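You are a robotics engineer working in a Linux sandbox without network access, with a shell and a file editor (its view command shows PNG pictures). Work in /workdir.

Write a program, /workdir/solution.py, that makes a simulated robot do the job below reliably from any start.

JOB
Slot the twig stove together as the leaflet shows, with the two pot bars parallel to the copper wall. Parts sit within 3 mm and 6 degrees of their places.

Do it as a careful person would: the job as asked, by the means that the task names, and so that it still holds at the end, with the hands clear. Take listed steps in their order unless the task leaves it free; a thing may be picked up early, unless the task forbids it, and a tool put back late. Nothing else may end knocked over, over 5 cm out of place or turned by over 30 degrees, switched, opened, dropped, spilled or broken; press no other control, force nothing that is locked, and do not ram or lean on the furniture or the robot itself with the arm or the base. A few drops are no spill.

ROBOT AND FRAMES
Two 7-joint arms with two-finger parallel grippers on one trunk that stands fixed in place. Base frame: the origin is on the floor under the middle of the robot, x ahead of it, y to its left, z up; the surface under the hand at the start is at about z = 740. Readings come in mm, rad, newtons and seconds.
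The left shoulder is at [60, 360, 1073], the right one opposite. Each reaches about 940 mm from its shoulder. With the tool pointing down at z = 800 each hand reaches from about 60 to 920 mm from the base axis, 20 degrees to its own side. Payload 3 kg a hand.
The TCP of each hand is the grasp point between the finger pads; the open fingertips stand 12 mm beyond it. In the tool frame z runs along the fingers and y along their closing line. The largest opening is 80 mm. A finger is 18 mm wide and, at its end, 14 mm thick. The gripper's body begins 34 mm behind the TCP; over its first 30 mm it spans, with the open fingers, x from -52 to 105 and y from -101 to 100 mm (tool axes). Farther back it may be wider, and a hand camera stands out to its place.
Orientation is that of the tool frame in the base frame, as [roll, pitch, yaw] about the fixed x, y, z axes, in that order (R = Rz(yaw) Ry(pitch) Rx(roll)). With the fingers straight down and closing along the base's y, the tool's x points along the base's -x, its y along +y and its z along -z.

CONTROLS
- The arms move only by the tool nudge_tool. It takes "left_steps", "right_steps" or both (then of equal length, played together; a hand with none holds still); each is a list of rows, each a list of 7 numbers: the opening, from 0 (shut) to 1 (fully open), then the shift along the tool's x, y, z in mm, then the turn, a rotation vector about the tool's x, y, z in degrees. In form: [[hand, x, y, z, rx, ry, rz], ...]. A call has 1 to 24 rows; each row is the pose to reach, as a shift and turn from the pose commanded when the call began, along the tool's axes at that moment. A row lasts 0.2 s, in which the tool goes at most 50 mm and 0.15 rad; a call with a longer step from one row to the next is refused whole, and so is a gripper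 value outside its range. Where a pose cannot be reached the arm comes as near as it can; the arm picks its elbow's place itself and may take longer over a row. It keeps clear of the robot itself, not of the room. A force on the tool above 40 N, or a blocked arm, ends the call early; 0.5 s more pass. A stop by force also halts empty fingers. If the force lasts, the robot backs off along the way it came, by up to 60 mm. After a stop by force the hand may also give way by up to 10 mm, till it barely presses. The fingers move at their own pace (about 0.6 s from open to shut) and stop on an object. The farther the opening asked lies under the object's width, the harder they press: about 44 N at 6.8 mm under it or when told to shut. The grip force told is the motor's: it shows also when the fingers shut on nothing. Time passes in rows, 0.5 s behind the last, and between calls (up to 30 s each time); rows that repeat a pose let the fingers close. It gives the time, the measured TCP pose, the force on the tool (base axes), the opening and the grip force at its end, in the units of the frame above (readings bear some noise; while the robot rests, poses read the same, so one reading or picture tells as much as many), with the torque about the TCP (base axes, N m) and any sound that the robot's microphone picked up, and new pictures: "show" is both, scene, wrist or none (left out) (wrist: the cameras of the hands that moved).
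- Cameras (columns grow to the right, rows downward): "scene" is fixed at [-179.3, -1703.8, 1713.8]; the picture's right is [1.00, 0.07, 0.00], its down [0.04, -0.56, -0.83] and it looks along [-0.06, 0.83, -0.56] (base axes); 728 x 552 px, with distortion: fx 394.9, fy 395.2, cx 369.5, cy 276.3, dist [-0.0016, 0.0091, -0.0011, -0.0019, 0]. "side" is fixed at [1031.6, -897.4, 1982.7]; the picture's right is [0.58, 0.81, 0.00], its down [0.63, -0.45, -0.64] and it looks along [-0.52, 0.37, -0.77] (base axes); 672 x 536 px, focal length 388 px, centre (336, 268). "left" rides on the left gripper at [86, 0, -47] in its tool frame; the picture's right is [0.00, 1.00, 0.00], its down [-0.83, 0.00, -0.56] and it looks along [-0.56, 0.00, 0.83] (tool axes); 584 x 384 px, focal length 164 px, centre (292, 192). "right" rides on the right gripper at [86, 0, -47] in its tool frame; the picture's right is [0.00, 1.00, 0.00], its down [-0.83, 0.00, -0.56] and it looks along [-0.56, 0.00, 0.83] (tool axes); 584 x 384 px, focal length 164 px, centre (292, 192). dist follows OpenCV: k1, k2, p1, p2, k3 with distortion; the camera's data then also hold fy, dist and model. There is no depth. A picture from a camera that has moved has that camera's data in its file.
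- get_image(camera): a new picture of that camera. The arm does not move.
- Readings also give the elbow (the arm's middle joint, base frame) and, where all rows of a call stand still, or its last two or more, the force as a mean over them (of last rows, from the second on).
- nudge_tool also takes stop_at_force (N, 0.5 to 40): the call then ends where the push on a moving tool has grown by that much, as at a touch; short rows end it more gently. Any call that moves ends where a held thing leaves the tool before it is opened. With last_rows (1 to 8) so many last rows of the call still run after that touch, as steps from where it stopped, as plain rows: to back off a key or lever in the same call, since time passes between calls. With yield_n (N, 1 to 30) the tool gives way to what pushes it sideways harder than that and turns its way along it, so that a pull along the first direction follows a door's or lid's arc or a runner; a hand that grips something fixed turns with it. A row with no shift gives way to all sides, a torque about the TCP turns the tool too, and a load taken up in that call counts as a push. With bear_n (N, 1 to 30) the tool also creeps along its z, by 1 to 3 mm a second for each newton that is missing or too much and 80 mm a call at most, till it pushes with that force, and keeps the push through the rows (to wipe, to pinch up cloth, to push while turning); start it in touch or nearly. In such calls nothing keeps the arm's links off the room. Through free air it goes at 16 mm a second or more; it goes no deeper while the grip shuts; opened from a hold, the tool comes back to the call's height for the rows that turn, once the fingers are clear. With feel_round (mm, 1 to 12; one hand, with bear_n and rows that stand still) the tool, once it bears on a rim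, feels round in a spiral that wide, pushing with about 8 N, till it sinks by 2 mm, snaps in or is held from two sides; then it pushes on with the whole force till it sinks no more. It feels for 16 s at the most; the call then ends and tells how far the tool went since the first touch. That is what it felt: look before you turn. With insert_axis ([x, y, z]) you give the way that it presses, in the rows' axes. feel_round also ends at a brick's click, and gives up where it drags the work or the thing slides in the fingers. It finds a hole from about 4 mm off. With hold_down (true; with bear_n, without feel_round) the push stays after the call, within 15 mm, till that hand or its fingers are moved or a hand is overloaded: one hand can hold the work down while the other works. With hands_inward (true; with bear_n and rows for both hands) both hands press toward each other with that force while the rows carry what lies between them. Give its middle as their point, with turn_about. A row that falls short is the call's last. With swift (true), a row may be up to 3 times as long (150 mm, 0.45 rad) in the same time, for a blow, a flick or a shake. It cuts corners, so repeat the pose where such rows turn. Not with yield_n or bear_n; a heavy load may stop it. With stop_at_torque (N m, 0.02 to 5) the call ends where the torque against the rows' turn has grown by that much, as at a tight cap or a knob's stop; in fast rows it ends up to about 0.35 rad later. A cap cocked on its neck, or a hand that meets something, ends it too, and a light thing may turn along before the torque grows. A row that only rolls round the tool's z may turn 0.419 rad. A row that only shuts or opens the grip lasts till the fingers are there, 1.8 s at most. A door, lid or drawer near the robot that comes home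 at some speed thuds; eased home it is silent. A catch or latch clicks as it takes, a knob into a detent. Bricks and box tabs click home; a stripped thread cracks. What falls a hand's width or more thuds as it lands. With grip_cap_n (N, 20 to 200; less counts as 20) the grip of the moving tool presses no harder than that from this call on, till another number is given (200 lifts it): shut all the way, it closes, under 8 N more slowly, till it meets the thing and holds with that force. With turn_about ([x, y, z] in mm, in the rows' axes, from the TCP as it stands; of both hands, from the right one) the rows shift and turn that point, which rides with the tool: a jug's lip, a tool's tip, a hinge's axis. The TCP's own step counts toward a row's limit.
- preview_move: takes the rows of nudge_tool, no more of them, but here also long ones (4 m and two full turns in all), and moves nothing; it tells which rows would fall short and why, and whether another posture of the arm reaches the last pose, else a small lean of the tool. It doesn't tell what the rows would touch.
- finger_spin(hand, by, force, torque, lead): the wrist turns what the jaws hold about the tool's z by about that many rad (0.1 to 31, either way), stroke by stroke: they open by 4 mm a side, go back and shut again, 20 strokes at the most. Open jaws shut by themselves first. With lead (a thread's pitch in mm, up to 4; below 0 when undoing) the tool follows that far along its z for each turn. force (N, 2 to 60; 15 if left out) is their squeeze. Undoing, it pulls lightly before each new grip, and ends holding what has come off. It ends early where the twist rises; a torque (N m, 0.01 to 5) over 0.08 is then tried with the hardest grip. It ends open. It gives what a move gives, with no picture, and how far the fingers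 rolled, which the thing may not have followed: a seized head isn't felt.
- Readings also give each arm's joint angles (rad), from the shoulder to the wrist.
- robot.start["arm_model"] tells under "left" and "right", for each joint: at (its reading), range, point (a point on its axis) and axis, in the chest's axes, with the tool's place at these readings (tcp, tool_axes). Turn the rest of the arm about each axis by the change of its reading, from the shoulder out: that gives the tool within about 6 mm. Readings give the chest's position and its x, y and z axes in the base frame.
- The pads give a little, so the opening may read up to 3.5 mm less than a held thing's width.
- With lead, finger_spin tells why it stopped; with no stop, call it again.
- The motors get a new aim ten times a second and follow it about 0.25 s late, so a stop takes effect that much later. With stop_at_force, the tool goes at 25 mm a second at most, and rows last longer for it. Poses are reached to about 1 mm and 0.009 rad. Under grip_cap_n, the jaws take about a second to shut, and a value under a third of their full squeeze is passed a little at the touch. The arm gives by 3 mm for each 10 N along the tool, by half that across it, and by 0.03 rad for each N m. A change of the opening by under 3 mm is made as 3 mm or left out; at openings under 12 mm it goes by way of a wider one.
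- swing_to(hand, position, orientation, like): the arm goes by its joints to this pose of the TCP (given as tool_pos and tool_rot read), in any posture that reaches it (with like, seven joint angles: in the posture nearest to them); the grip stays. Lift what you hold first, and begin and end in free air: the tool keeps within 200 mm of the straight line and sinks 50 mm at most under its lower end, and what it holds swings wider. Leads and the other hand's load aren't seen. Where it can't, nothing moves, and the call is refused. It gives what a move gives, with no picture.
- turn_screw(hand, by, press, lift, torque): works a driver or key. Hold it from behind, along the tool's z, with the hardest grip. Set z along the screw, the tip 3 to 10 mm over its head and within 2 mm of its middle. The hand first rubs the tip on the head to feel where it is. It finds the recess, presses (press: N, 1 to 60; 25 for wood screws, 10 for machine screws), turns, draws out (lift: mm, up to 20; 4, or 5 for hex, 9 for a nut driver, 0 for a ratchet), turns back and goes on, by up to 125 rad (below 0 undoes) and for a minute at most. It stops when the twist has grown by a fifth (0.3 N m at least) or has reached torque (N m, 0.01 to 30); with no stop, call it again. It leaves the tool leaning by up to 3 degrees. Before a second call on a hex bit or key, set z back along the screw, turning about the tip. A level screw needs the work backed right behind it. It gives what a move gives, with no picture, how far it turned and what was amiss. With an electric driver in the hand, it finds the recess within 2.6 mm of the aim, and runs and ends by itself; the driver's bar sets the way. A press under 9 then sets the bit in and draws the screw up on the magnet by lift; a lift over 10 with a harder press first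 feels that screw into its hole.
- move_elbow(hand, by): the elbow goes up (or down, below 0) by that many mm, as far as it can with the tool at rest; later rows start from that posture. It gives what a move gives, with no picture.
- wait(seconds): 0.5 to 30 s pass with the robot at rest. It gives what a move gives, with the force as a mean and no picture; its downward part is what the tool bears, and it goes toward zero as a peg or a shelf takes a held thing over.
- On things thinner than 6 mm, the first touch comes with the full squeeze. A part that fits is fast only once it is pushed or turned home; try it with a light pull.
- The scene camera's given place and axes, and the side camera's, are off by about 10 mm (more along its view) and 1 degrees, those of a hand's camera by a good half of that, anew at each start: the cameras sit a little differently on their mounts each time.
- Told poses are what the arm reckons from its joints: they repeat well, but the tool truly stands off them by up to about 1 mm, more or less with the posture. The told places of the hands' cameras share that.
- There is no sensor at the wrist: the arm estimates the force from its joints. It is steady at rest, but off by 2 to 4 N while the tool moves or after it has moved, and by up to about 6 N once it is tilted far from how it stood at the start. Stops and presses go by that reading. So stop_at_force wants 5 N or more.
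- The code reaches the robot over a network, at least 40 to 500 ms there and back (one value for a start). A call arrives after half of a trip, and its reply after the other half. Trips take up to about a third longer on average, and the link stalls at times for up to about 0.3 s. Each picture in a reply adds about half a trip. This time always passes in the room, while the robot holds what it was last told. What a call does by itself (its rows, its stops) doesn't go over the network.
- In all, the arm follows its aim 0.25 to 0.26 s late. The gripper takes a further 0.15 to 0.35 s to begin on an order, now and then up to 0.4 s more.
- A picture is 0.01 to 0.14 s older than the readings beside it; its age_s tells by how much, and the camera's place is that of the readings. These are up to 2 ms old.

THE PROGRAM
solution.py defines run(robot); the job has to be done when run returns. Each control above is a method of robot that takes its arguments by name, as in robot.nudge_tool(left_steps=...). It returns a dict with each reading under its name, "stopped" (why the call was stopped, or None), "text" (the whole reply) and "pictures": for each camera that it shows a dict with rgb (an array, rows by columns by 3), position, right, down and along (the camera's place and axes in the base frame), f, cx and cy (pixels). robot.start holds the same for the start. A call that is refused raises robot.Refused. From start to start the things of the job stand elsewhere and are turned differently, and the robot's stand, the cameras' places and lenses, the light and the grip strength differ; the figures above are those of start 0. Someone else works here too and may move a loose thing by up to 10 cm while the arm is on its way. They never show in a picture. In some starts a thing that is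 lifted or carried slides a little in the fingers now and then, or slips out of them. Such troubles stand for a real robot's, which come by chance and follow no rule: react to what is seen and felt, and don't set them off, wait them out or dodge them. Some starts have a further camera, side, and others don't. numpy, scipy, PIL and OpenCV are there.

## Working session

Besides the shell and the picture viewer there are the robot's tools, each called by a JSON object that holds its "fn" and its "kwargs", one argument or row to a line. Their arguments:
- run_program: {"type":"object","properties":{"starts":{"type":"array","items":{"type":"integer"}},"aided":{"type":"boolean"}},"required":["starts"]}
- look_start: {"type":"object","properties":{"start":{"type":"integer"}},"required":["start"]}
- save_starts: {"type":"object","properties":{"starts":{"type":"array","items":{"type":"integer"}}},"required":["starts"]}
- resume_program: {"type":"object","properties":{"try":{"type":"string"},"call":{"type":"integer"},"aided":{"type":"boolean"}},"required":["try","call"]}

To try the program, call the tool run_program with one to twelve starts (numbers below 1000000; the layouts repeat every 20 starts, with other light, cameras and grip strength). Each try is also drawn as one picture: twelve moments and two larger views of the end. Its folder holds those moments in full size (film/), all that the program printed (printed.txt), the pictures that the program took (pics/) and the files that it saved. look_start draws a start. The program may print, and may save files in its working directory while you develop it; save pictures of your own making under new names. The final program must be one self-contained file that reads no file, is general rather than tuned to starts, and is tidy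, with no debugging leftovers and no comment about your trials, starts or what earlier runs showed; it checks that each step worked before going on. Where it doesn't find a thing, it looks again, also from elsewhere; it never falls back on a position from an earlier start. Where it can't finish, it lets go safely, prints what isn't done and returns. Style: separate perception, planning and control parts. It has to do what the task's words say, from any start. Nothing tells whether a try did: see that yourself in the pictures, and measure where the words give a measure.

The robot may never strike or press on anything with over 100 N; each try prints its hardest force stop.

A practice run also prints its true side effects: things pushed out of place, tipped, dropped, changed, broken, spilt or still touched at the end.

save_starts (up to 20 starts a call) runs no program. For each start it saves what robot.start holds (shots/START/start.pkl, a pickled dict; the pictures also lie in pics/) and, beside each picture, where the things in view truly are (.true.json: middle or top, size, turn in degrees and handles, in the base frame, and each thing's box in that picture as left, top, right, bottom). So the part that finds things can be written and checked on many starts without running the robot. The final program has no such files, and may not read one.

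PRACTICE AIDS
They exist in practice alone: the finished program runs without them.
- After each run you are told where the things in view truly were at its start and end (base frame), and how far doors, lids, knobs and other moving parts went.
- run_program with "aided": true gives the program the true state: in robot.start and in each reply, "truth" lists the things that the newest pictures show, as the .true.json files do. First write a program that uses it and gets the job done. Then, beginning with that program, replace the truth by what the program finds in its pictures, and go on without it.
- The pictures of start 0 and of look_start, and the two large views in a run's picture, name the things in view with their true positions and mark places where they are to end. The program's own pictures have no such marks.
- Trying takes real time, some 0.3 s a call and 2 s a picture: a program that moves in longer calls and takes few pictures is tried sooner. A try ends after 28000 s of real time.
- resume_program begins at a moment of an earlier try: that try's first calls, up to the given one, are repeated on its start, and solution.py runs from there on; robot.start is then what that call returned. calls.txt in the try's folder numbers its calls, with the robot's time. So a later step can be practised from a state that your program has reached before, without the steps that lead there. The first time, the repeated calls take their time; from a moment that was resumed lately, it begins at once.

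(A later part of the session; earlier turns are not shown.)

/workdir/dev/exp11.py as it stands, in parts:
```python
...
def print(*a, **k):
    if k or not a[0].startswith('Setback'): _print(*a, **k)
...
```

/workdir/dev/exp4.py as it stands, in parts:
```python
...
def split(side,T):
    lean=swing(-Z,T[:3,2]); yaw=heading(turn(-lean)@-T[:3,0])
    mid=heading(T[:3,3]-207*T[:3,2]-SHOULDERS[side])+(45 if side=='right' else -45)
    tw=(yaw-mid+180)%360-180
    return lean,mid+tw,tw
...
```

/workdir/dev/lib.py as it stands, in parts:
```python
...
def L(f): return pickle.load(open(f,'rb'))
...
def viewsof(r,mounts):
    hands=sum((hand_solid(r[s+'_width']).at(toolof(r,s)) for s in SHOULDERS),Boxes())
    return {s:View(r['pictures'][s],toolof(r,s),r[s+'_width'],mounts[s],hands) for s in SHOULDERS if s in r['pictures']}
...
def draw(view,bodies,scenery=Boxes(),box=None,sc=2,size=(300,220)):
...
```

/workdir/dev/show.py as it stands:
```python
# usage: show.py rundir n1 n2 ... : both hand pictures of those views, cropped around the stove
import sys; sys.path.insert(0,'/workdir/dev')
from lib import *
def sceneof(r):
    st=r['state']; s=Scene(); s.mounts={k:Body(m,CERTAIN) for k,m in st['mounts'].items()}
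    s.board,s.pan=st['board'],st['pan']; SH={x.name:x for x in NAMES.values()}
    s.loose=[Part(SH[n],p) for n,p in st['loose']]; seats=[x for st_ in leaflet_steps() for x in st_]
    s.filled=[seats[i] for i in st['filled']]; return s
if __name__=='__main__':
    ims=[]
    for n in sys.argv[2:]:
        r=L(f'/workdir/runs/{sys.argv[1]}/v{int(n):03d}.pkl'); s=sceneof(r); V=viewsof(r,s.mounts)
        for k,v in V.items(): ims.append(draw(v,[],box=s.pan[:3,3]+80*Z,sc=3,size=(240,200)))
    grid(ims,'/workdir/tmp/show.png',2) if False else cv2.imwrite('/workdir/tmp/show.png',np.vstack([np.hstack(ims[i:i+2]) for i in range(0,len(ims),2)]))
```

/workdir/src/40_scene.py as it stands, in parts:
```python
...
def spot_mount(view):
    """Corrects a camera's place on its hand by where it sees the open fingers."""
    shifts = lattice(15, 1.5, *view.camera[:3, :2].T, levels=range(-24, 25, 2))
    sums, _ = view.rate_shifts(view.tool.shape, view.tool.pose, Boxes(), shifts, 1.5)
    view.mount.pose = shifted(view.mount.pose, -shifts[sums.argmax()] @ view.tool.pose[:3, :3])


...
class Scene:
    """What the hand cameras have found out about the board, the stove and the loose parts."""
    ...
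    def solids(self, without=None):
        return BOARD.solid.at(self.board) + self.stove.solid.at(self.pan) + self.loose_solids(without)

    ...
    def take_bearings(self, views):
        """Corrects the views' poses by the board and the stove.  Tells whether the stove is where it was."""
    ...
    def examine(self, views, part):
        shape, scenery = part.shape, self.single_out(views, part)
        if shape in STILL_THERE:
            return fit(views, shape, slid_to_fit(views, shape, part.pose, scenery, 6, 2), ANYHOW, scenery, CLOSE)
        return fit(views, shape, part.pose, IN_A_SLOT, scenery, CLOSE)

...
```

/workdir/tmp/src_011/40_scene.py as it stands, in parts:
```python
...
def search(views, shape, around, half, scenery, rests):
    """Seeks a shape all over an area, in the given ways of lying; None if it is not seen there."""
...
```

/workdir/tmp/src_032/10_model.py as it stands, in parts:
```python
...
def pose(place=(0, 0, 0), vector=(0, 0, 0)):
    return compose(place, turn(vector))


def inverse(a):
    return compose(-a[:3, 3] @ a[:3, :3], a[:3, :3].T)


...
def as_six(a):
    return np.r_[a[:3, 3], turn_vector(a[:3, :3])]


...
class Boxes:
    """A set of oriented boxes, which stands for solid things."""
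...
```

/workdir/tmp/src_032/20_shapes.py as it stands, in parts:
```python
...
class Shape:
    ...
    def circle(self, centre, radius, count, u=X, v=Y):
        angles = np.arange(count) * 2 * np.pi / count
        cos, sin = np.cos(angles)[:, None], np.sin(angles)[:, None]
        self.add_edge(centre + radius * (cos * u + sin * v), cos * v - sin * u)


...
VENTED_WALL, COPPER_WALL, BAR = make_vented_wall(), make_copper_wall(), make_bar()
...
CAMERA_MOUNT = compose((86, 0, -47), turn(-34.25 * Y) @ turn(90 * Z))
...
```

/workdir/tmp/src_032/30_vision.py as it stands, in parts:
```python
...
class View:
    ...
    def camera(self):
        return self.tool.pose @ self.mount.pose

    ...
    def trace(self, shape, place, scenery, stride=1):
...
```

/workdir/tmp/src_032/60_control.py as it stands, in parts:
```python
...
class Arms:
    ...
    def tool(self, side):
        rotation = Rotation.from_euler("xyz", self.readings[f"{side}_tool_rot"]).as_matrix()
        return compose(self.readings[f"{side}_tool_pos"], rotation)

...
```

```bash
cd /workdir && awk '$1<=80' runs/034_start176/log.txt | grep -v " mv " | cut -c1-260; echo; awk '$1>=505 && $1<=550' runs/034_start177/log.txt | grep -v " mv " | cut -c1-160; echo;  awk '$1>=398 && $1<=437' runs/034_start172/log.txt | grep -v " mv " | cut -c1-160
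```

```text
   0.0 views 1
   3.2 views 2
   7.0 views 3
  12.8 views 4
  17.7 views 5
  17.7     fit board 0.88/1498 [-0.57 -0.48 -0.41 -0.06  0.01  0.6 ] tools 0.8/0.12 0.8/0.06 1.5/0.06 1.1/0.13 1.1/0.23 0.7/0.12 2.5/0.23 0.4/0.08 2.7/0.14 0.9/0.18
  17.7     fit ash pan 0.92/572 [ 1.07 -6.09 -1.21  0.61 -0.73 -0.29]
  17.7     fit top frame 0.97/727 [ 2.28 -0.94 -0.36 -0.16  0.39 -0.4 ]
  17.7     fit fire basket 0.85/244 [ 2.09  3.4   0.3  -2.32  0.11 -0.83]
  17.7     fit board 0.90/1497 [-1.   -0.81 -0.3  -0.05 -0.01  0.7 ] | ash pan 0.92/570 [-0.12  0.02 -0.27 -0.17 -0.11 -0.02] | top frame 0.97/728 [ 0.09 -0.14 -0.21 -0.01 -0.15  0.1 ] | fire basket 0.92/247 [-0.31 -0.01 -0.05  0.04 -0.39  0.37] tools 0.8/0.07
  17.7 views 6
  34.7 views 7
  38.5 views 8
  44.3 views 9
  49.1 views 10
  49.1     fit board 0.86/1406 [-0.41  1.55 -0.02 -0.05 -0.02  0.62] tools 2.2/0.18 1.1/0.14 1.4/0.23 1.2/0.11 2.1/0.58 1.1/0.15 2.0/0.30 1.1/0.10 2.6/0.23 0.7/0.16
  49.1     fit ash pan 0.81/607 [ 1.31  0.38 -2.16  0.54 -0.44 -0.32]
  49.1     fit top frame 0.95/740 [ 2.32 -0.86 -0.41 -0.17  0.48 -0.39]
  49.1     fit fire basket 0.80/247 [  3.06  -7.02  -6.86 -16.29  -1.46   0.49]
  49.1     fit board 0.87/1398 [-1.18  1.96 -0.13 -0.03 -0.    0.79] | ash pan 0.90/606 [-0.82  0.43  0.35 -0.24 -0.12  0.17] | top frame 0.97/744 [ 0.03  0.66 -0.41  0.01 -0.25  0.15] | fire basket 0.93/246 [-1.15  0.33  0.11  0.14  0.1  -4.96] tools 1.5/0.06
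  49.1 views 11
  64.8 views 12
  68.7 views 13
  74.5 views 14
  79.4 views 15
  79.4     fit board 0.82/1389 [-1.78  0.53 -0.28 -0.03 -0.05  0.83] tools 1.9/0.09 1.2/0.08 1.4/0.14 2.1/0.06 1.5/0.49 2.0/0.08 2.3/0.31 1.3/0.13 2.1/0.18 1.2/0.18
  79.4     fit ash pan 0.84/523 [ 1.28  0.23 -1.68 -0.12 -0.95 -0.21]
  79.4     fit top frame 0.88/735 [ 2.34 -0.66 -0.34 -0.21  0.35 -0.26]
  79.4     fit fire basket 0.84/264 [  1.31  -8.4   -5.89 -16.04   0.93   1.29]
  79.4     fit board 0.90/1353 [-2.26  2.33 -0.04 -0.01 -0.05  0.98] | ash pan 0.94/554 [-0.28  1.89  0.07  0.18 -0.07  0.21] | top frame 0.97/733 [ 0.12  1.8   0.12  0.08 -0.16  0.23] | fire basket 0.97/258 [-0.45  1.39 -0.07 -0.41 -0.3   8.77] tools 0.6/0.08
  79.4     notch -249
  79.4     redness 0.06
  79.4     redness 0.07
  79.4     redness 0.06
  79.4     redness 0.21
  79.4    slow survey 38.9
  79.4 SURVEY [728.78  29.36 748.96  -0.01  -0.05  -0.02] [754.23  29.61 748.96   0.     0.     0.01] [ 2.82 -7.92 13.23  0.14  0.15 -0.24] [ 3.1  -0.97 -3.84 -0.16  0.27 -0.8 ]
  79.4 PLAN fire basket ('left', 10, array([ 617.03,  135.05,  749.22,   -1.29,   -2.86, -124.8 ]), array([-0., -0.,  0.]))

 512.1 views 41
 512.1     fit board 0.90/312  | stove 0.88/119 [ 0.   -0.02 -0.03  0.    0.05 -0.02] tools 0.5/0.10 0.3/0.03
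 512.1     fit pot bar 0.27/6 [ 0.48  0.03 -1.54 -1.91  0.59  0.12]
 512.1 SETBACK in pick_up the pot bar is not seen where it was
 522.8 views 42
 528.2 views 43
 533.7 views 44
 533.7     fit board 0.92/485  | stove 0.80/80 [ 0.06 -1.97 -0.2   0.03 -0.01  0.12] tools 0.4/0.03 0.3/0.06 0.5/0.06
 533.7     fit pot bar 0.00/4 [-1.62  1.28 -6.07  5.35 -2.61  0.45]
 533.7     fit pot bar 0.18/108 [ 0.27  0.   -0.37 -0.1   0.4  -0.05]
 533.7     fit pot bar 0.77/49 [ 0.29  0.73  0.19  0.84 -0.    0.13]
 533.7     fit pot bar 0.70/44 [-0.08  0.83 -1.35  1.14 -0.02  0.1 ]
 533.7 FIND pot bar True [ 779.1  -259.28  749.25    0.84   -0.03    0.11]
 533.7 SEATED False pot bar [ 338.02   46.64 -117.31    0.69    0.64   89.97]
 533.7 PLAN pot bar ('right', 10, array([ 779.1 , -259.28,  749.25,    0.84,   -0.03,    0.11]), array([0., 0., 0.]))
 544.4 views 45
 544.4     fit board 0.90/308  | stove 0.88/119 [-0.04  1.87 -0.05 -0.01  0.05 -0.07] tools 0.5/0.05 0.2/0.09
 544.4     fit pot bar 0.45/6 [ 0.55  0.11 -1.65 -0.73  0.06 -0.14]

 398.0 views 37
 398.0     fit board 0.79/389  | stove 0.78/301 [ 0.53  0.99 -0.03  0.    0.03 -0.01] tools 0.2/0.13 0.5/0.05 0.9/0.12
 398.0     fit vented wall 0.03/129 [ 0.65 -0.3   1.59  0.68  0.32 -0.09]
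 398.0     fit vented wall 0.09/219 [-1.69 -0.83  4.95  0.01  2.46  1.24]
 398.0     fit vented wall 0.05/146 [ 0.87 -0.85  0.92 -1.72  2.18  0.91]
 398.0     fit vented wall 0.13/207 [-1.91  2.36 -1.8   1.05  3.35  4.84]
 398.0     fit vented wall 0.17/57 [ 0.01  0.17 -0.41  0.8  -4.01 -0.58]
 398.0     fit vented wall 0.23/96 [-0.84  5.6  -0.42 -0.57 -3.09  3.47]
 398.0     fit vented wall 0.11/57 [ 0.77 -0.2   0.32 -1.31 -3.48 -0.37]
 398.0     fit vented wall 0.28/107 [ -3.67   1.03   2.42 -10.12  -0.92  -2.41]
 398.0     fit vented wall 0.19/300 [-3.64  0.13  0.3  -1.1  -0.15  0.01]
 398.0     fit vented wall 0.15/283 [-3.4   7.09  0.14  5.41 -0.2  -0.03]
 398.0     fit vented wall 0.15/302 [-0.99 -0.64  0.9  -2.59 -0.24  0.1 ]
 398.0     fit vented wall 0.96/155 [ 0.66 -0.41  0.23 -1.3   0.07  0.29]
 398.0     fit vented wall 0.27/59 [ 1.38  0.02  1.13 -0.   -0.25  0.01]
 398.0 FIND vented wall True [702.25 362.48 761.44 -43.7   44.   -81.8 ]
 398.0    slow seek 3.4
 398.0 SEATED False vented wall [-51.7  336.33 -19.59 -43.68  44.04 -81.87]
 398.0 PLAN vented wall ('left', 10, array([768.8 , 360.14, 748.99,   0.  ,  -0.02, -90.  ]), array([ 0., -0.,  0.]))
 415.0 views 38
 415.0     fit board 0.92/308  | stove 0.81/236 [-0.54 -0.91 -0.34  0.03 -0.01 -0.22] tools 0.6/0.05 0.5/0.10
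 415.0     fit vented wall 0.23/45 [ 0.16 -0.28 -0.56 -0.45 -0.59  0.58]
 415.0 SETBACK in pick_up the vented wall is not seen where it was
 423.8   elbow left 0.476 0.325
 426.5 views 39
 431.5 views 40
 436.5 views 41
 436.5     fit board 0.92/275  | stove 0.71/163 [ 0.47 -0.06 -0.16 -0.03  0.05  0.3 ] tools 0.7/0.04 0.6/0.09 0.7/0.10
 436.5     fit vented wall 0.06/69 [-0.12 -0.04 -0.   -2.43  0.31 -0.21]
 436.5     fit vented wall 0.04/69 [ 2.38 -1.66 -1.26 -2.65 -1.35  0.99]
 436.5     fit vented wall 0.00/0 [-0.   -0.05  0.21  0.01 -0.33 -0.06]
 436.5     fit vented wall 0.00/3 [-1.36  0.33 -2.23  0.34  0.79  0.48]
 436.5     fit vented wall 0.21/45 [-0.02  0.03 -0.7  -0.02 -0.9  -0.09]
 436.5     fit vented wall 0.20/61 [ 3.58 -0.38 -0.77 -2.71 -5.51  5.7 ]
 436.5     fit vented wall 0.23/88 [ 3.74 -0.69 -6.28 -0.36  6.23  0.01]
 436.5     fit vented wall 0.52/174 [ 0.27 -2.05  5.18 -1.7  -4.03  0.53]
 436.5     fit vented wall 0.23/56 [ 0.97  3.61 -1.63  3.67 -5.16 -0.09]
 436.5     fit vented wall 0.00/3 [-1.36  0.33 -2.23  0.34  0.79  0.48]
 436.5     fit vented wall 0.20/61 [ 3.58 -0.38 -0.77 -2.71 -5.51  5.7 ]
 436.5     fit vented wall 0.14/87 [-1.17  0.2  -1.65 -2.   -1.74  1.98]
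 436.5     fit vented wall 0.32/120 [ 0.05 -0.91  0.7  -2.2   2.22 -3.85]
 436.5     fit vented wall 0.30/122 [-0.48  0.69  0.69 -1.42  3.67 -5.  ]
 436.5     fit vented wall 0.14/82 [-2.   -0.03  3.92 -1.33  0.2   2.03]
 436.5     fit vented wall 0.29/125 [ 0.37 -0.38 -0.98 -0.63  0.55  1.73]
 436.5     fit vented wall 0.29/124 [-0.5   0.2   0.11 -1.09  1.08  0.53]
 436.5     fit vented wall 0.19/105 [-6.19 -0.53 -5.14 -4.32  2.33 -9.71]
 436.5     fit vented wall 0.23/141 [ 0.    3.42 -1.8  -0.1   0.12 -4.23]
 436.5     fit vented wall 0.12/386 [ 0.19 -0.77 -0.03 -0.29  0.25  0.49]
 436.5     fit vented wall 0.24/109 [-3.8   0.03 -4.69 -2.12  5.71  9.41]
 436.5     fit vented wall 0.24/145 [-0.62  0.31 -1.12  0.18  0.67  2.3 ]
 436.5     fit vented wall 0.10/397 [ 0.73  1.27  0.14  1.45 -0.68 -0.05]
 436.5     fit vented wall 0.02/58 [ 2.8   1.92 -2.09 -1.66  0.53  0.2 ]
 436.5     fit vented wall 0.12/91 [-0.98  1.49 -2.48  1.97  3.38  4.51]
 436.5     fit vented wall 0.11/159 [ 0.25 -1.57  0.56  1.57 -0.69  2.05]
 436.5     fit vented wall 0.12/210 [-4.74  1.12  0.77  9.69 -3.43  0.16]
 436.5     fit vented wall 0.14/181 [-3.49 -0.94 -1.69  5.59 -1.86  2.22]
 436.5     fit vented wall 0.09/214 [-1.38  0.23  0.57  1.46 -1.04  1.27]
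 436.5     fit vented wall 0.45/94 [-10.08   7.76  -0.33  -6.1   -1.5   17.84]
 436.5     fit vented wall 0.24/121 [ 0.84 -0.21  0.01  3.04  0.58  0.47]
 436.5     fit vented wall 0.10/355 [-0.67 -1.12 -0.74 -0.88  0.35  1.94]
 436.5     fit vented wall 0.41/96 [ -2.92   1.29  -3.49  -2.8   12.19 -16.59]
 436.5     fit vented wall 0.25/169 [-1.52  1.97 -0.81  1.74  2.45  0.57]
 436.5     fit vented wall 0.32/264 [ 0.01  0.75 -0.22 -0.36  0.3  -1.4 ]
 436.5     fit vented wall 0.19/95 [  1.88  -3.01  -1.12 -10.72  -2.5   -1.2 ]
 436.5     fit vented wall 0.43/158 [-1.25  0.49  0.05  0.4   0.09  3.49]
 436.5     fit vented wall 0.29/136 [-1.98  0.76  0.54 -2.35  0.6   1.3 ]
 436.5     fit vented wall 0.10/83 [-3.02 -3.75  1.15  1.63 -0.58 -1.8 ]
 436.5     fit vented wall 0.43/143 [ 0.32  3.07 -3.04 -4.79  0.55  0.57]
 436.5     fit vented wall 0.42/144 [ 0.29 -1.2  -1.37 -2.31 -1.03  3.09]
 436.5     fit vented wall 0.25/103 [-3.59 -4.06  0.8  10.94  2.96 10.9 ]
 436.5     fit vented wall 0.15/376 [-1.29  0.21  0.2   0.41  1.77  0.28]
 436.5     fit vented wall 0.11/364 [0.15 0.96 0.3  1.2  0.37 0.98]
 436.5     fit vented wall 0.36/178 [-2.53  7.83  3.8   3.95 -0.62 -3.48]
 436.5     fit vented wall 0.43/184 [-0.27 -1.57 -0.13  1.46 -1.42  1.07]
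 436.5     fit vented wall 0.24/371 [ 0.61  7.72  0.41  5.76 -0.54  2.06]
 436.5     fit vented wall 0.17/194 [  3.38 -11.43   2.52 -21.03  -5.99   0.51]
 436.5     fit vented wall 0.49/190 [ 1.99  4.38  0.21  2.36 -2.19  0.55]
 436.5     fit vented wall 0.15/393 [ 0.34 -2.83 -1.05  1.26 -0.37  0.36]
 436.5     fit vented wall 0.23/88 [-0.99  1.55  1.73  1.18 -1.67 -2.98]
 436.5     fit vented wall 0.41/121 [-0.46 -1.74  1.36 -1.31 -0.63  1.52]
 436.5     fit vented wall 0.33/122 [-1.72 -1.95  2.28 -1.45  0.58  2.08]
 436.5     fit vented wall 0.09/230 [-0.75 -2.28 -0.3  -4.65 -3.92  7.17]
 436.5     fit vented wall 0.11/229 [-0.85 -1.81 -0.28 -0.02  0.5   1.77]
 436.5     fit vented wall 0.12/205 [ 1.15 -1.52 -2.16 -1.64 -2.05  0.71]
 436.5     fit vented wall 0.10/245 [-1.81 -2.71 -2.77 -1.37  0.67  9.96]
 436.5     fit vented wall 0.09/243 [ 0.2   0.04  0.22 -0.45 -1.49  2.28]
 436.5     fit vented wall 0.11/245 [-1.02  0.88  1.5  -1.32 -1.25  4.09]
 436.5     fit vented wall 0.44/174 [-4.9  -1.82  1.36 -1.69 17.39  2.19]
 436.5     fit vented wall 0.42/169 [ 2.5  -0.99  0.93 -1.3  -3.51  0.81]
 436.5     fit vented wall 0.49/207 [-2.68  0.85 -0.15  0.74  3.08 -1.27]
 436.5     fit vented wall 0.33/191 [-2.33 -1.73  1.21 -0.79  0.42 -0.8 ]
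 436.5     fit vented wall 0.31/180 [-0.29 -0.29 -2.98 -0.94 -0.43 -0.9 ]
 436.5     fit vented wall 0.38/162 [-2.48  0.91  0.17 -0.57  1.85 -0.17]
 436.5     fit vented wall 0.62/114 [ 0.43 -6.3  -1.16 -8.16  0.63  5.18]
 436.5     fit vented wall 0.25/56 [ 0.05 -2.14  0.46 -2.38 -0.43  0.74]
 436.5     fit vented wall 0.52/106 [-0.11  2.81  1.14  0.35  2.06  0.79]
 436.5     fit vented wall 0.40/188 [-1.23 -3.48 -1.76 -7.58  1.37  2.39]
 436.5     fit vented wall 0.23/172 [ 1.96  0.12  0.11 -0.18  2.34  0.46]
 436.5     fit vented wall 0.49/186 [ 3.05 -0.01  0.71  0.23  6.02 -0.54]
 436.5     fit vented wall 0.35/118 [ 1.58  5.77 -0.87  4.44  6.76  0.56]
 436.5     fit vented wall 0.33/171 [-0.7  -0.65  0.25 -0.17  1.84  1.32]
 436.5     fit vented wall 0.40/162 [ 1.07 -0.09 -2.74 -0.15  1.95  1.18]
 436.5     fit vented wall 0.35/198 [ 1.65  0.45  2.11 -1.88  1.79 -9.46]
 436.5     fit vented wall 0.37/170 [ 1.12  0.42  0.69 -0.44  0.59 -2.12]
 436.5     fit vented wall 0.40/200 [ 1.24 -0.3   3.9  -0.75 -1.32 -0.26]
 436.5     fit vented wall 0.31/192 [-0.36 -0.86  5.53 -1.5   1.98 -4.49]
 436.5     fit vented wall 0.42/189 [-0.1  -0.85  0.22 -0.98 -0.57 -1.31]
 436.5     fit vented wall 0.44/198 [0.11 1.07 0.47 0.61 0.24 0.45]
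 436.5     fit vented wall 0.26/75 [-0.06 -1.07  1.69  0.24  8.75 -0.11]
 436.5     fit vented wall 0.45/95 [-0.82  2.35 -2.33  1.9   5.16 -0.86]
 436.5     fit vented wall 0.32/115 [ 0.19 -1.9   2.62 -1.39 -0.54 -0.14]
 436.5     fit vented wall 0.68/97 [ 5.01  0.79  2.53 -0.99  2.83  2.15]
 436.5     fit vented wall 0.36/140 [ 1.11 -0.76 -1.44 -1.33  1.13 -0.06]
 436.5     fit vented wall 0.19/154 [ 0.3   0.17 -0.49  0.51  0.57 -0.55]
 436.5     fit vented wall 0.67/153 [ 4.28  0.47  6.97  1.23 -0.17  0.22]
 436.5     fit vented wall 0.29/156 [-0.34 -0.19 -0.24  0.49  1.03 -0.88]
 436.5     fit vented wall 0.67/154 [-0.16  1.87  2.07  2.43  0.36 -0.21]
 436.5     fit vented wall 0.65/154 [-1.63 -5.14 -8.39  1.38 -0.33  0.45]
 436.5     fit vented wall 0.70/155 [-0.42  0.82  0.43  3.65  0.14 -0.  ]
 436.5     fit vented wall 0.66/155 [-0.25  1.51  1.2   2.33  0.42 -0.43]
 436.5     fit vented wall 0.23/82 [ 0.9  -1.1   0.17 -0.61 -2.05 -0.11]
 436.5     fit vented wall 0.22/190 [ 0.13  0.1   0.11 -0.54  0.57  0.62]
 436.5     fit vented wall 0.22/185 [0.07 0.42 0.07 0.21 0.34 0.38]
 436.5     fit vented wall 0.12/288 [1.51 3.86 6.16 4.49 3.26 2.87]
 436.5     fit vented wall 0.15/289 [ 0.29 -2.87 -2.96 -0.39 -0.72 -1.2 ]
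 436.5     fit vented wall 0.15/294 [-1.06  0.01  1.06 -0.33 -0.02  0.93]
 436.5     fit vented wall 0.18/127 [-2.47  1.31 -0.57 -0.2  -1.3  -1.21]
 436.5     fit vented wall 0.18/131 [-0.7   0.51  0.21 -0.67  0.03  0.  ]
 436.5     fit vented wall 0.19/155 [ 0.15 -0.23  0.25  0.31 -0.86 -1.4 ]
 436.5     fit vented wall 0.14/217 [0.61 2.65 0.71 1.04 2.02 0.88]
 436.5     fit vented wall 0.07/220 [ 0.28 -1.14  0.13 -1.22  0.63 -0.56]
 436.5     fit vented wall 0.08/263 [-0.05 -0.55  0.18 -1.04 -1.5   0.77]
 436.5     fit vented wall 0.12/212 [-3.23  0.33  4.84  1.98  9.34 -1.97]
 436.5     fit vented wall 0.18/249 [-1.01  1.51  1.13  1.98  0.1   1.38]
 436.5     fit vented wall 0.10/226 [ 0.3   0.46  0.92  0.36 -0.63  1.8 ]
 436.5     fit vented wall 0.38/219 [13.02  1.13 -2.98  0.   -4.94  2.39]
 436.5     fit vented wall 0.56/263 [ 0.61  0.68  0.67 -0.03  1.9   1.41]
 436.5     fit vented wall 0.42/220 [-1.26 -1.64  0.64 -0.81  0.12 -0.12]
 436.5     fit vented wall 0.49/282 [ 4.63 -3.81 -6.37 -1.31 -7.8   0.19]
 436.5     fit vented wall 0.62/253 [ 0.93 -0.2   0.84 -1.21 -0.02  0.15]
 436.5     fit vented wall 0.56/288 [-0.61 -0.8   0.78  0.2   1.97  1.85]
 436.5     fit vented wall 0.28/187 [-1.44 -2.92 -9.17  2.24 -3.18  3.65]
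 436.5     fit vented wall 0.32/222 [-0.44 -2.42 -1.22 -2.51  2.39  1.77]
 436.5     fit vented wall 0.57/251 [ 0.62 -2.   -1.89 -3.33 -2.62  2.27]
 436.5     fit vented wall 0.25/243 [-4.2   2.42 -0.17  6.06  1.2   1.2 ]
 436.5     fit vented wall 0.28/213 [-1.38  0.21  0.83  0.58 -0.82 -0.06]
 436.5     fit vented wall 0.38/197 [ 3.27  2.19 -0.12  0.89 -0.37  1.23]
 436.5     fit vented wall 0.60/154 [ 1.68  8.25 -8.59 12.51  1.25  0.97]
 436.5     fit vented wall 0.44/167 [-0.31  0.76  0.5   2.26  0.66  1.27]
 436.5     fit vented wall 0.29/166 [-0.6   1.52 -1.25  1.18  0.08 -1.05]
 436.5     fit vented wall 0.31/186 [ 7.54  2.22 -0.35  5.73 -5.16 -3.62]
 436.5     fit vented wall 0.31/296 [-0.66 -0.12  0.79  0.15 -1.24 -1.28]
 436.5     fit vented wall 0.25/185 [ 1.22  0.57 -0.47  1.42 -0.11  0.32]
 436.5     fit vented wall 0.36/96 [-2.95  2.08  1.68  1.37 -0.18  0.06]
 436.5     fit vented wall 0.18/92 [-0.88  0.15  0.91 -0.72  2.77 -1.35]
 436.5     fit vented wall 0.24/95 [ 0.59 -0.97  0.6  -1.    0.61 -0.26]
 436.5     fit vented wall 0.29/178 [ 8.15  1.72 -2.39  1.56 -2.76  0.49]
 436.5     fit vented wall 0.27/234 [-0.44 -0.02 -0.51  0.68 -0.48  0.44]
 436.5     fit vented wall 0.30/259 [-0.82 -0.4   0.43 -0.01  0.45 -0.13]
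 436.5     fit vented wall 0.18/117 [ 0.09  1.74 -0.07  0.85 -0.28  2.47]
 436.5     fit vented wall 0.22/140 [ 0.01 -0.17  0.07 -0.05  0.37 -0.3 ]
 436.5     fit vented wall 0.22/182 [ 0.07 -0.11 -0.05  0.43  0.31 -0.4 ]
 436.5     fit vented wall 0.27/75 [ 1.17 -0.19 -0.84 -1.19  4.42 -2.64]
 436.5     fit vented wall 0.32/75 [ 1.21 -0.51 -0.63 -0.26  1.04 -0.57]
 436.5     fit vented wall 0.36/75 [ 0.81 -0.04 -0.31 -0.26  0.42 -1.26]
 436.5     fit vented wall 0.27/112 [ 3.95  1.44 -2.15 -1.14 -3.62  0.45]
 436.5     fit vented wall 0.24/112 [-1.46 -0.51  0.13 -0.67  1.31  0.34]
 436.5     fit vented wall 0.27/110 [ 1.92 -0.21 -1.35 -0.94  0.67  0.89]
 436.5     fit vented wall 0.19/161 [ 0.33 -2.52 13.35 -5.37  9.33  3.61]
 436.5     fit vented wall 0.15/257 [-3.37  0.6   0.47  1.17  3.99  0.66]
 436.5     fit vented wall 0.27/171 [-3.08 -0.39  4.18  0.01  4.08  0.63]
 436.5     fit vented wall 0.42/82 [ 1.37 -3.56 -0.76 -4.72 -5.42  0.65]
 436.5     fit vented wall 0.37/97 [-3.   -1.21 -2.96 -1.63  2.96 -0.54]
 436.5     fit vented wall 0.44/108 [-0.42 -0.49 -6.32 -0.97  0.71 -1.12]
 436.5     fit vented wall 0.35/99 [ 8.05  0.24  6.72 -1.12 -8.59  2.72]
 436.5     fit vented wall 0.35/107 [-1.38 -1.21 -1.22 -1.28  0.6  -0.2 ]
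 436.5     fit vented wall 0.30/115 [-1.19 -0.75 -2.03 -0.23  0.47  0.56]
 436.5     fit vented wall 0.16/184 [ 2.13  0.73 -5.51  4.96 -7.77 -5.65]
 436.5     fit vented wall 0.18/284 [ 0.2  -0.18 -2.73  0.69 -0.67  0.57]
 436.5     fit vented wall 0.17/178 [-1.47 -0.4  -0.02  0.54 -0.37 -1.54]
 436.5     fit vented wall 0.24/121 [ 3.09  7.48  6.72  4.44  8.07 -1.5 ]
 436.5     fit vented wall 0.19/124 [-2.35 -0.49 -0.16  0.59 -0.16  0.3 ]
 436.5     fit vented wall 0.25/127 [ 0.49  0.27  0.73 -0.19  0.48  0.32]
 436.5    slow find 23.2
 436.5 FIND vented wall True [ 773.12  360.22  830.77 -125.36 -125.36    3.84]
 436.5    slow seek 24.7
 436.5 SEATED False vented wall [ 14.45 335.13 -31.09   2.97   2.75  89.82]
 436.5 PLAN vented wall ('left', 10, array([767.97, 360.41, 749.93,  -2.76,   2.97, -89.96]), array([0., 0., 0.]))
```

```bash
cd /workdir && awk '$1<=80' runs/034_start176/log.txt | grep "fit board.*ash" | sed 's/.*tools/tools/'; cat dev/t_survey.py; sed -n '/^def spot_mount/,/^def redness/p' src/40_scene.py; grep -h SURVEY runs/0{16,24,27,29,32,33,34}_*/log.txt | awk '{print $1}' | sort -n | tail -8
```

```text
tools 0.8/0.07 0.8/0.07 2.0/0.05 0.7/0.14 3.4/0.10 0.6/0.10 2.5/0.22 0.6/0.13 2.4/0.11 0.8/0.15
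tools 1.5/0.06 0.9/0.12 1.4/0.13 0.7/0.11 1.8/0.17 0.6/0.14 2.6/0.28 0.9/0.17 1.8/0.06 0.4/0.12
tools 0.6/0.08 0.1/0.06 0.7/0.06 0.3/0.10 1.1/0.06 0.7/0.05 0.9/0.10 0.4/0.12 0.7/0.06 0.5/0.10
import sys; sys.path.insert(0,'/workdir/dev')
from show import *
from multiprocessing import Pool
def one(d):
    s=Scene(); views=list(viewsof(L(d+'/v001.pkl'),s.mounts).values()); t=time.process_time()
    for v in views: spot_mount(v)
    m0=[m.pose for m in s.mounts.values()]
    s.board=spot_board(views); b0=s.board
    for n in range(2,6): views+=viewsof(L(d+f'/v{n:03d}.pkl'),s.mounts).values()
    ok=s.survey(views); t=time.process_time()-t
    if ok: pickle.dump({k:m.pose for k,m in s.mounts.items()},open(d+'/mounts.pkl','wb'))
    sup=[np.mean([(lambda m:m.confirmed/m.in_view)(Match(v,v.tool,Boxes(),1.5)) for v in views[k::2]]) for k in (0,1)]
    return f"{d[14:]} {ok} t{t:.0f} spot {np.array([distance(a,m.pose)[0] for a,m in zip(m0,s.mounts.values())])} b0 {np.array(distance(b0,s.board))} board {as_six(s.board)[[0,1,5]]} pan {as_six(s.pan)[[0,1,5]] if ok else ''} pads {np.array(sup)} tools {max(distance(v.tool.pose,v.tool.prior)[0] for v in views):.1f}"
if __name__=='__main__':
    for l in Pool(2).imap(one,sorted(d for p in sys.argv[1:] for d in glob.glob('/workdir/runs/'+p))): print(l,flush=True)
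def spot_mount(view):
    """Corrects a camera's place on its hand by where it sees the open fingers."""
    shifts = lattice(15, 1.5, *view.camera[:3, :2].T, levels=range(-24, 25, 2))
    sums, _ = view.rate_shifts(view.tool.shape, view.tool.pose, Boxes(), shifts, 1.5)
    view.mount.pose = shifted(view.mount.pose, -shifts[sums.argmax()] @ view.tool.pose[:3, :3])


def spot_board(views, cell=6):
    """The board's rough pose, from its wood colour on the grey table; None if it is not in sight."""
    pattern = np.pad(np.ones([int(2 * half / cell) for half in BOARD_HALF], np.float32), 7)
    cells = np.moveaxis(np.mgrid[-480:480:cell, -840:840:cell, :1][..., 0], 0, -1)
    warmths = [np.clip((v.image[..., 0] - v.image[..., 2]) / (v.image.sum(2) + 30), 0, 1) for v in views]
    best, found = 0.35, None
    for yaw in range(-40, 41, 2):
        plane = pose((680, 0, TABLE_HEIGHT + BOARD_THICKNESS), Z * yaw)
        from_above = np.max([sample(warmth, view.project(apply(plane, cells))[0])
                             for view, warmth in zip(views, warmths)], axis=0)
        _, merit, _, (j, i) = cv2.minMaxLoc(cv2.matchTemplate(from_above, pattern, cv2.TM_CCOEFF_NORMED))
        if merit > best:
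            best, found = merit, plane @ pose(cells[i, j] + cell * (np.r_[pattern.shape, 1] - 1) / 2)
    return found


def notch_evidence(views, frame, scenery):
    """Above 0 where the collar's notches are seen where this pose has them; below 0 if on the other sides."""
    evidence = 0.0
    for view, quarter, s in itertools.product(views, range(4), SIGNS):
        y, z = s * NOTCH_OFFSET, COLLAR_TOP - 2.5
        spots = apply(frame @ pose(vector=Z * 90 * quarter),
                      [(41.25, y - 8, z), (41.25, y + 8, z), (41.25, y, z), (41.25, y, z + 11)])
        sight = unit(view.camera[:3, 3] - spots[2]) @ frame[:3, :3] @ turn(Z * 90 * quarter)
        if view.shows(spots, scenery + view.hands).all() and abs(sight[0]) > max(0.25, abs(sight[1]) * 0.7):
            pixels, depths = view.project(spots)
            left, right, notch, behind = sample(view.image, pixels[None])[0]
            open_there = np.linalg.norm(notch - (left + right) / 2) - np.linalg.norm(notch - behind)
            evidence += (-1) ** quarter * open_there / view.faintest * min(1, view.focal / depths[2]) ** 2
    return evidence


def pin_evidence(views, post, scenery):
    """Above 0 where a post's pin is seen at the end where this pose has it; below 0 if at the other."""
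    evidence = 0.0
    for view, (s, z) in itertools.product(views, ((1, POST_LENGTH + 5), (-1, -3.5))):
        spot = apply(post, Z * z)
        aside = np.cross(unit(view.camera[:3, 3] - spot), post[:3, 2])
        spots = spot + np.outer((-6.5, 6.5, 0), unit(aside))
        if view.shows(spots, scenery + POST.solid.at(post).grown(-4) + view.hands).all():
            pixels, depths = view.project(spots)
            *beside, pin = sample(view.image, pixels[None])[0]
            contrast = np.linalg.norm(beside - pin, axis=1).min() / view.faintest
            evidence += s * (min(contrast, 12) - 4) * (aside @ aside) ** 2 * min(1, view.focal / depths[2]) ** 2
    return evidence


def redness(views, wall, scenery):
20.4
20.4
20.7
21.1
21.1
21.1
21.4
79.4
```

```bash
cd /workdir && cat > /tmp/a.py <<'EOF'
import glob,re,numpy as np
D={}
for f in sorted(glob.glob('/workdir/runs/0[23]*/log.txt')):
    if int(f.split('/')[-2][:3])<24: continue
    st=0
    for l in open(f):
        if ' PLAN ' in l: st=1
        elif st==1 and ' views ' in l: st=2
        elif st==2 and ' fit ' in l and 'board' not in l:
            m=re.search(r'fit (.*) (\d\.\d+)/(\d+)',l); D.setdefault(m[1],[]).append((float(m[2]),int(m[3]),f.split('/')[-2])); st=0
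for n,v in D.items():
    print(n,len(v),np.percentile([x[0] for x in v],[5,50]),np.percentile([x[1] for x in v],[5,50])); print('  ',sorted(v)[:10])
EOF
python /tmp/a.py
```

```text
fire basket 92 [0.642 0.84 ] [61.55 69.  ]
   [(0.12, 69, '033_start166'), (0.17, 66, '029_start141'), (0.2, 71, '026_start4'), (0.26, 65, '034_start172'), (0.62, 63, '032_start151'), (0.66, 74, '034_start176'), (0.67, 70, '034_start175'), (0.69, 66, '032_start152'), (0.7, 69, '025_start5'), (0.71, 68, '027_start123')]
corner post 338 [0.71 0.81] [41. 55.]
   [(0.61, 49, '024_start108'), (0.61, 75, '024_start111'), (0.62, 47, '029_start137'), (0.63, 69, '032_start151'), (0.64, 44, '031_start140'), (0.65, 56, '024_start109'), (0.67, 50, '025_start5'), (0.7, 46, '032_start151'), (0.7, 47, '027_start121'), (0.7, 53, '034_start173')]
vented wall 325 [0.07 0.72] [60.2 69. ]
   [(0.0, 138, '025_start5'), (0.0, 146, '025_start5'), (0.0, 147, '025_start5'), (0.01, 83, '034_start172'), (0.01, 103, '025_start4'), (0.01, 145, '025_start5'), (0.01, 149, '025_start5'), (0.02, 145, '025_start5'), (0.03, 103, '025_start7'), (0.03, 127, '034_start172')]
copper wall 87 [0.683 0.84 ] [58.1 72. ]
   [(0.52, 77, '026_start4'), (0.54, 69, '032_start161'), (0.56, 81, '025_start5'), (0.61, 77, '024_start102'), (0.68, 70, '024_start111'), (0.69, 72, '024_start109'), (0.71, 73, '027_start123'), (0.72, 75, '029_start142'), (0.73, 71, '033_start165'), (0.73, 73, '033_start164')]
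top frame 100 [0.9195 0.96  ] [143.95 166.  ]
   [(0.06, 181, '024_start106'), (0.14, 163, '033_start159'), (0.15, 171, '034_start179'), (0.19, 163, '027_start115'), (0.91, 146, '027_start120'), (0.92, 168, '032_start152'), (0.92, 172, '033_start168'), (0.92, 177, '025_start12'), (0.93, 143, '027_start122'), (0.93, 161, '034_start176')]
pot bar 175 [0.447 0.74 ] [10.7 36. ]
   [(0.27, 6, '034_start177'), (0.38, 8, '027_start120'), (0.39, 17, '030_start140'), (0.39, 19, '034_start172'), (0.4, 16, '032_start157'), (0.42, 13, '027_start120'), (0.42, 14, '034_start180'), (0.42, 16, '031_start140'), (0.44, 23, '027_start116'), (0.45, 6, '034_start177')]
```

```bash
cd /workdir && cat > /tmp/a.py <<'EOF'
import sys; sys.path.insert(0,'/workdir/dev')
from show import *
r=L('/workdir/runs/034_start177/v041.pkl'); s=sceneof(r); V=viewsof(r,s.mounts); vs=[V['right'],V['left']]
s.take_bearings(vs); part=[p for p in s.loose if p.shape is BAR][0]
b=s.examine(vs,part); print(b.support,b.in_view,as_six(V['right'].tool.pose),V['right'].camera[:3,3],part.pose[:3,3])
a=draw(V['right'],[b],s.solids(part),box=part.middle,sc=4,size=(200,200))
d='/workdir/runs/034_start176'
s=Scene(); views=list(viewsof(L(d+'/v001.pkl'),s.mounts).values())
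spot_mount(views[0]); print(as_six(inverse(CAMERA_MOUNT)@views[0].mount.pose))
v=views[0]
im=cv2.resize(v.image[...,::-1].astype('u1')[100:300,142:442],None,fx=4,fy=4,interpolation=cv2.INTER_CUBIC)
for u in v.trace(v.tool.shape,v.tool.pose,Boxes()).pixels: cv2.circle(im,tuple(np.int32((u-(142,100)+.5)*4).tolist()),1,(0,255,0),-1)
v.mount.pose=L(d+'/v020.pkl')['state']['mounts']['left']
for u in v.trace(v.tool.shape,v.tool.pose,Boxes()).pixels: cv2.circle(im,tuple(np.int32((u-(142,100)+.5)*4).tolist()),1,(0,0,255),-1)
cv2.imwrite('/workdir/tmp/look1.png',np.hstack([a,im]))
EOF
python /tmp/a.py
```

```text
0.269909970594532 6.327246829173852 [ 778.45 -284.61  821.     -0.1   169.83    0.05] [ 689.75 -285.63  845.25] [ 778.81 -260.    749.06]
[ 6. -6. 16.  0.  0.  0.]
```

View /workdir/tmp/look1.png

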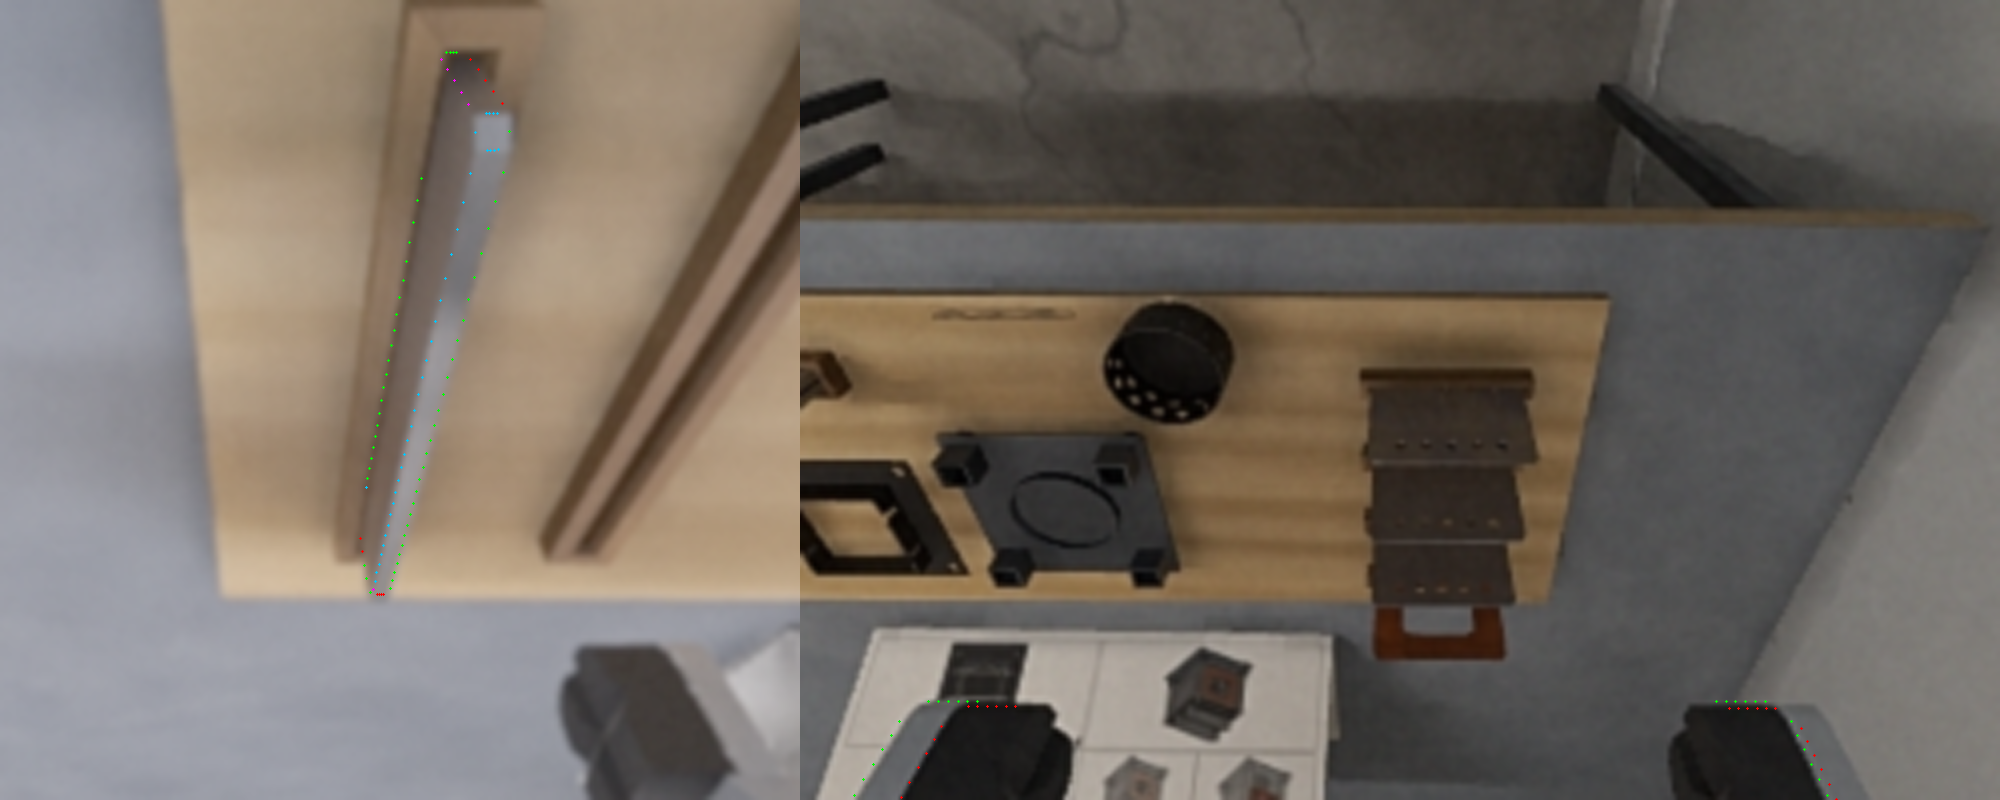

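```bash
cd /workdir && cat > /tmp/a.py <<'EOF'
import sys; sys.path.insert(0,'/workdir/dev')
from show import *
ims=[]
for d,side,n in (('034_start176','left',1),('034_start177','right',3)):
    d='/workdir/runs/'+d
    s=sceneof(L(d+'/v020.pkl')); v=viewsof(L(d+f'/v{n:03d}.pkl'),s.mounts)[side]
    o=np.array((132,234))
    im=cv2.resize((255*(v.image[...,::-1]/255)**.7).astype('u1')[234:384,132:452],None,fx=5,fy=5,interpolation=cv2.INTER_CUBIC)
    for u in v.trace(v.tool.shape,v.tool.pose,Boxes()).pixels: cv2.circle(im,tuple(np.int32((u-o+.5)*5).tolist()),2,(0,0,255),-1)
    ims.append(im)
cv2.imwrite('/workdir/tmp/look2.png',np.vstack(ims))
EOF
python /tmp/a.py
```

```text
(no output)
```

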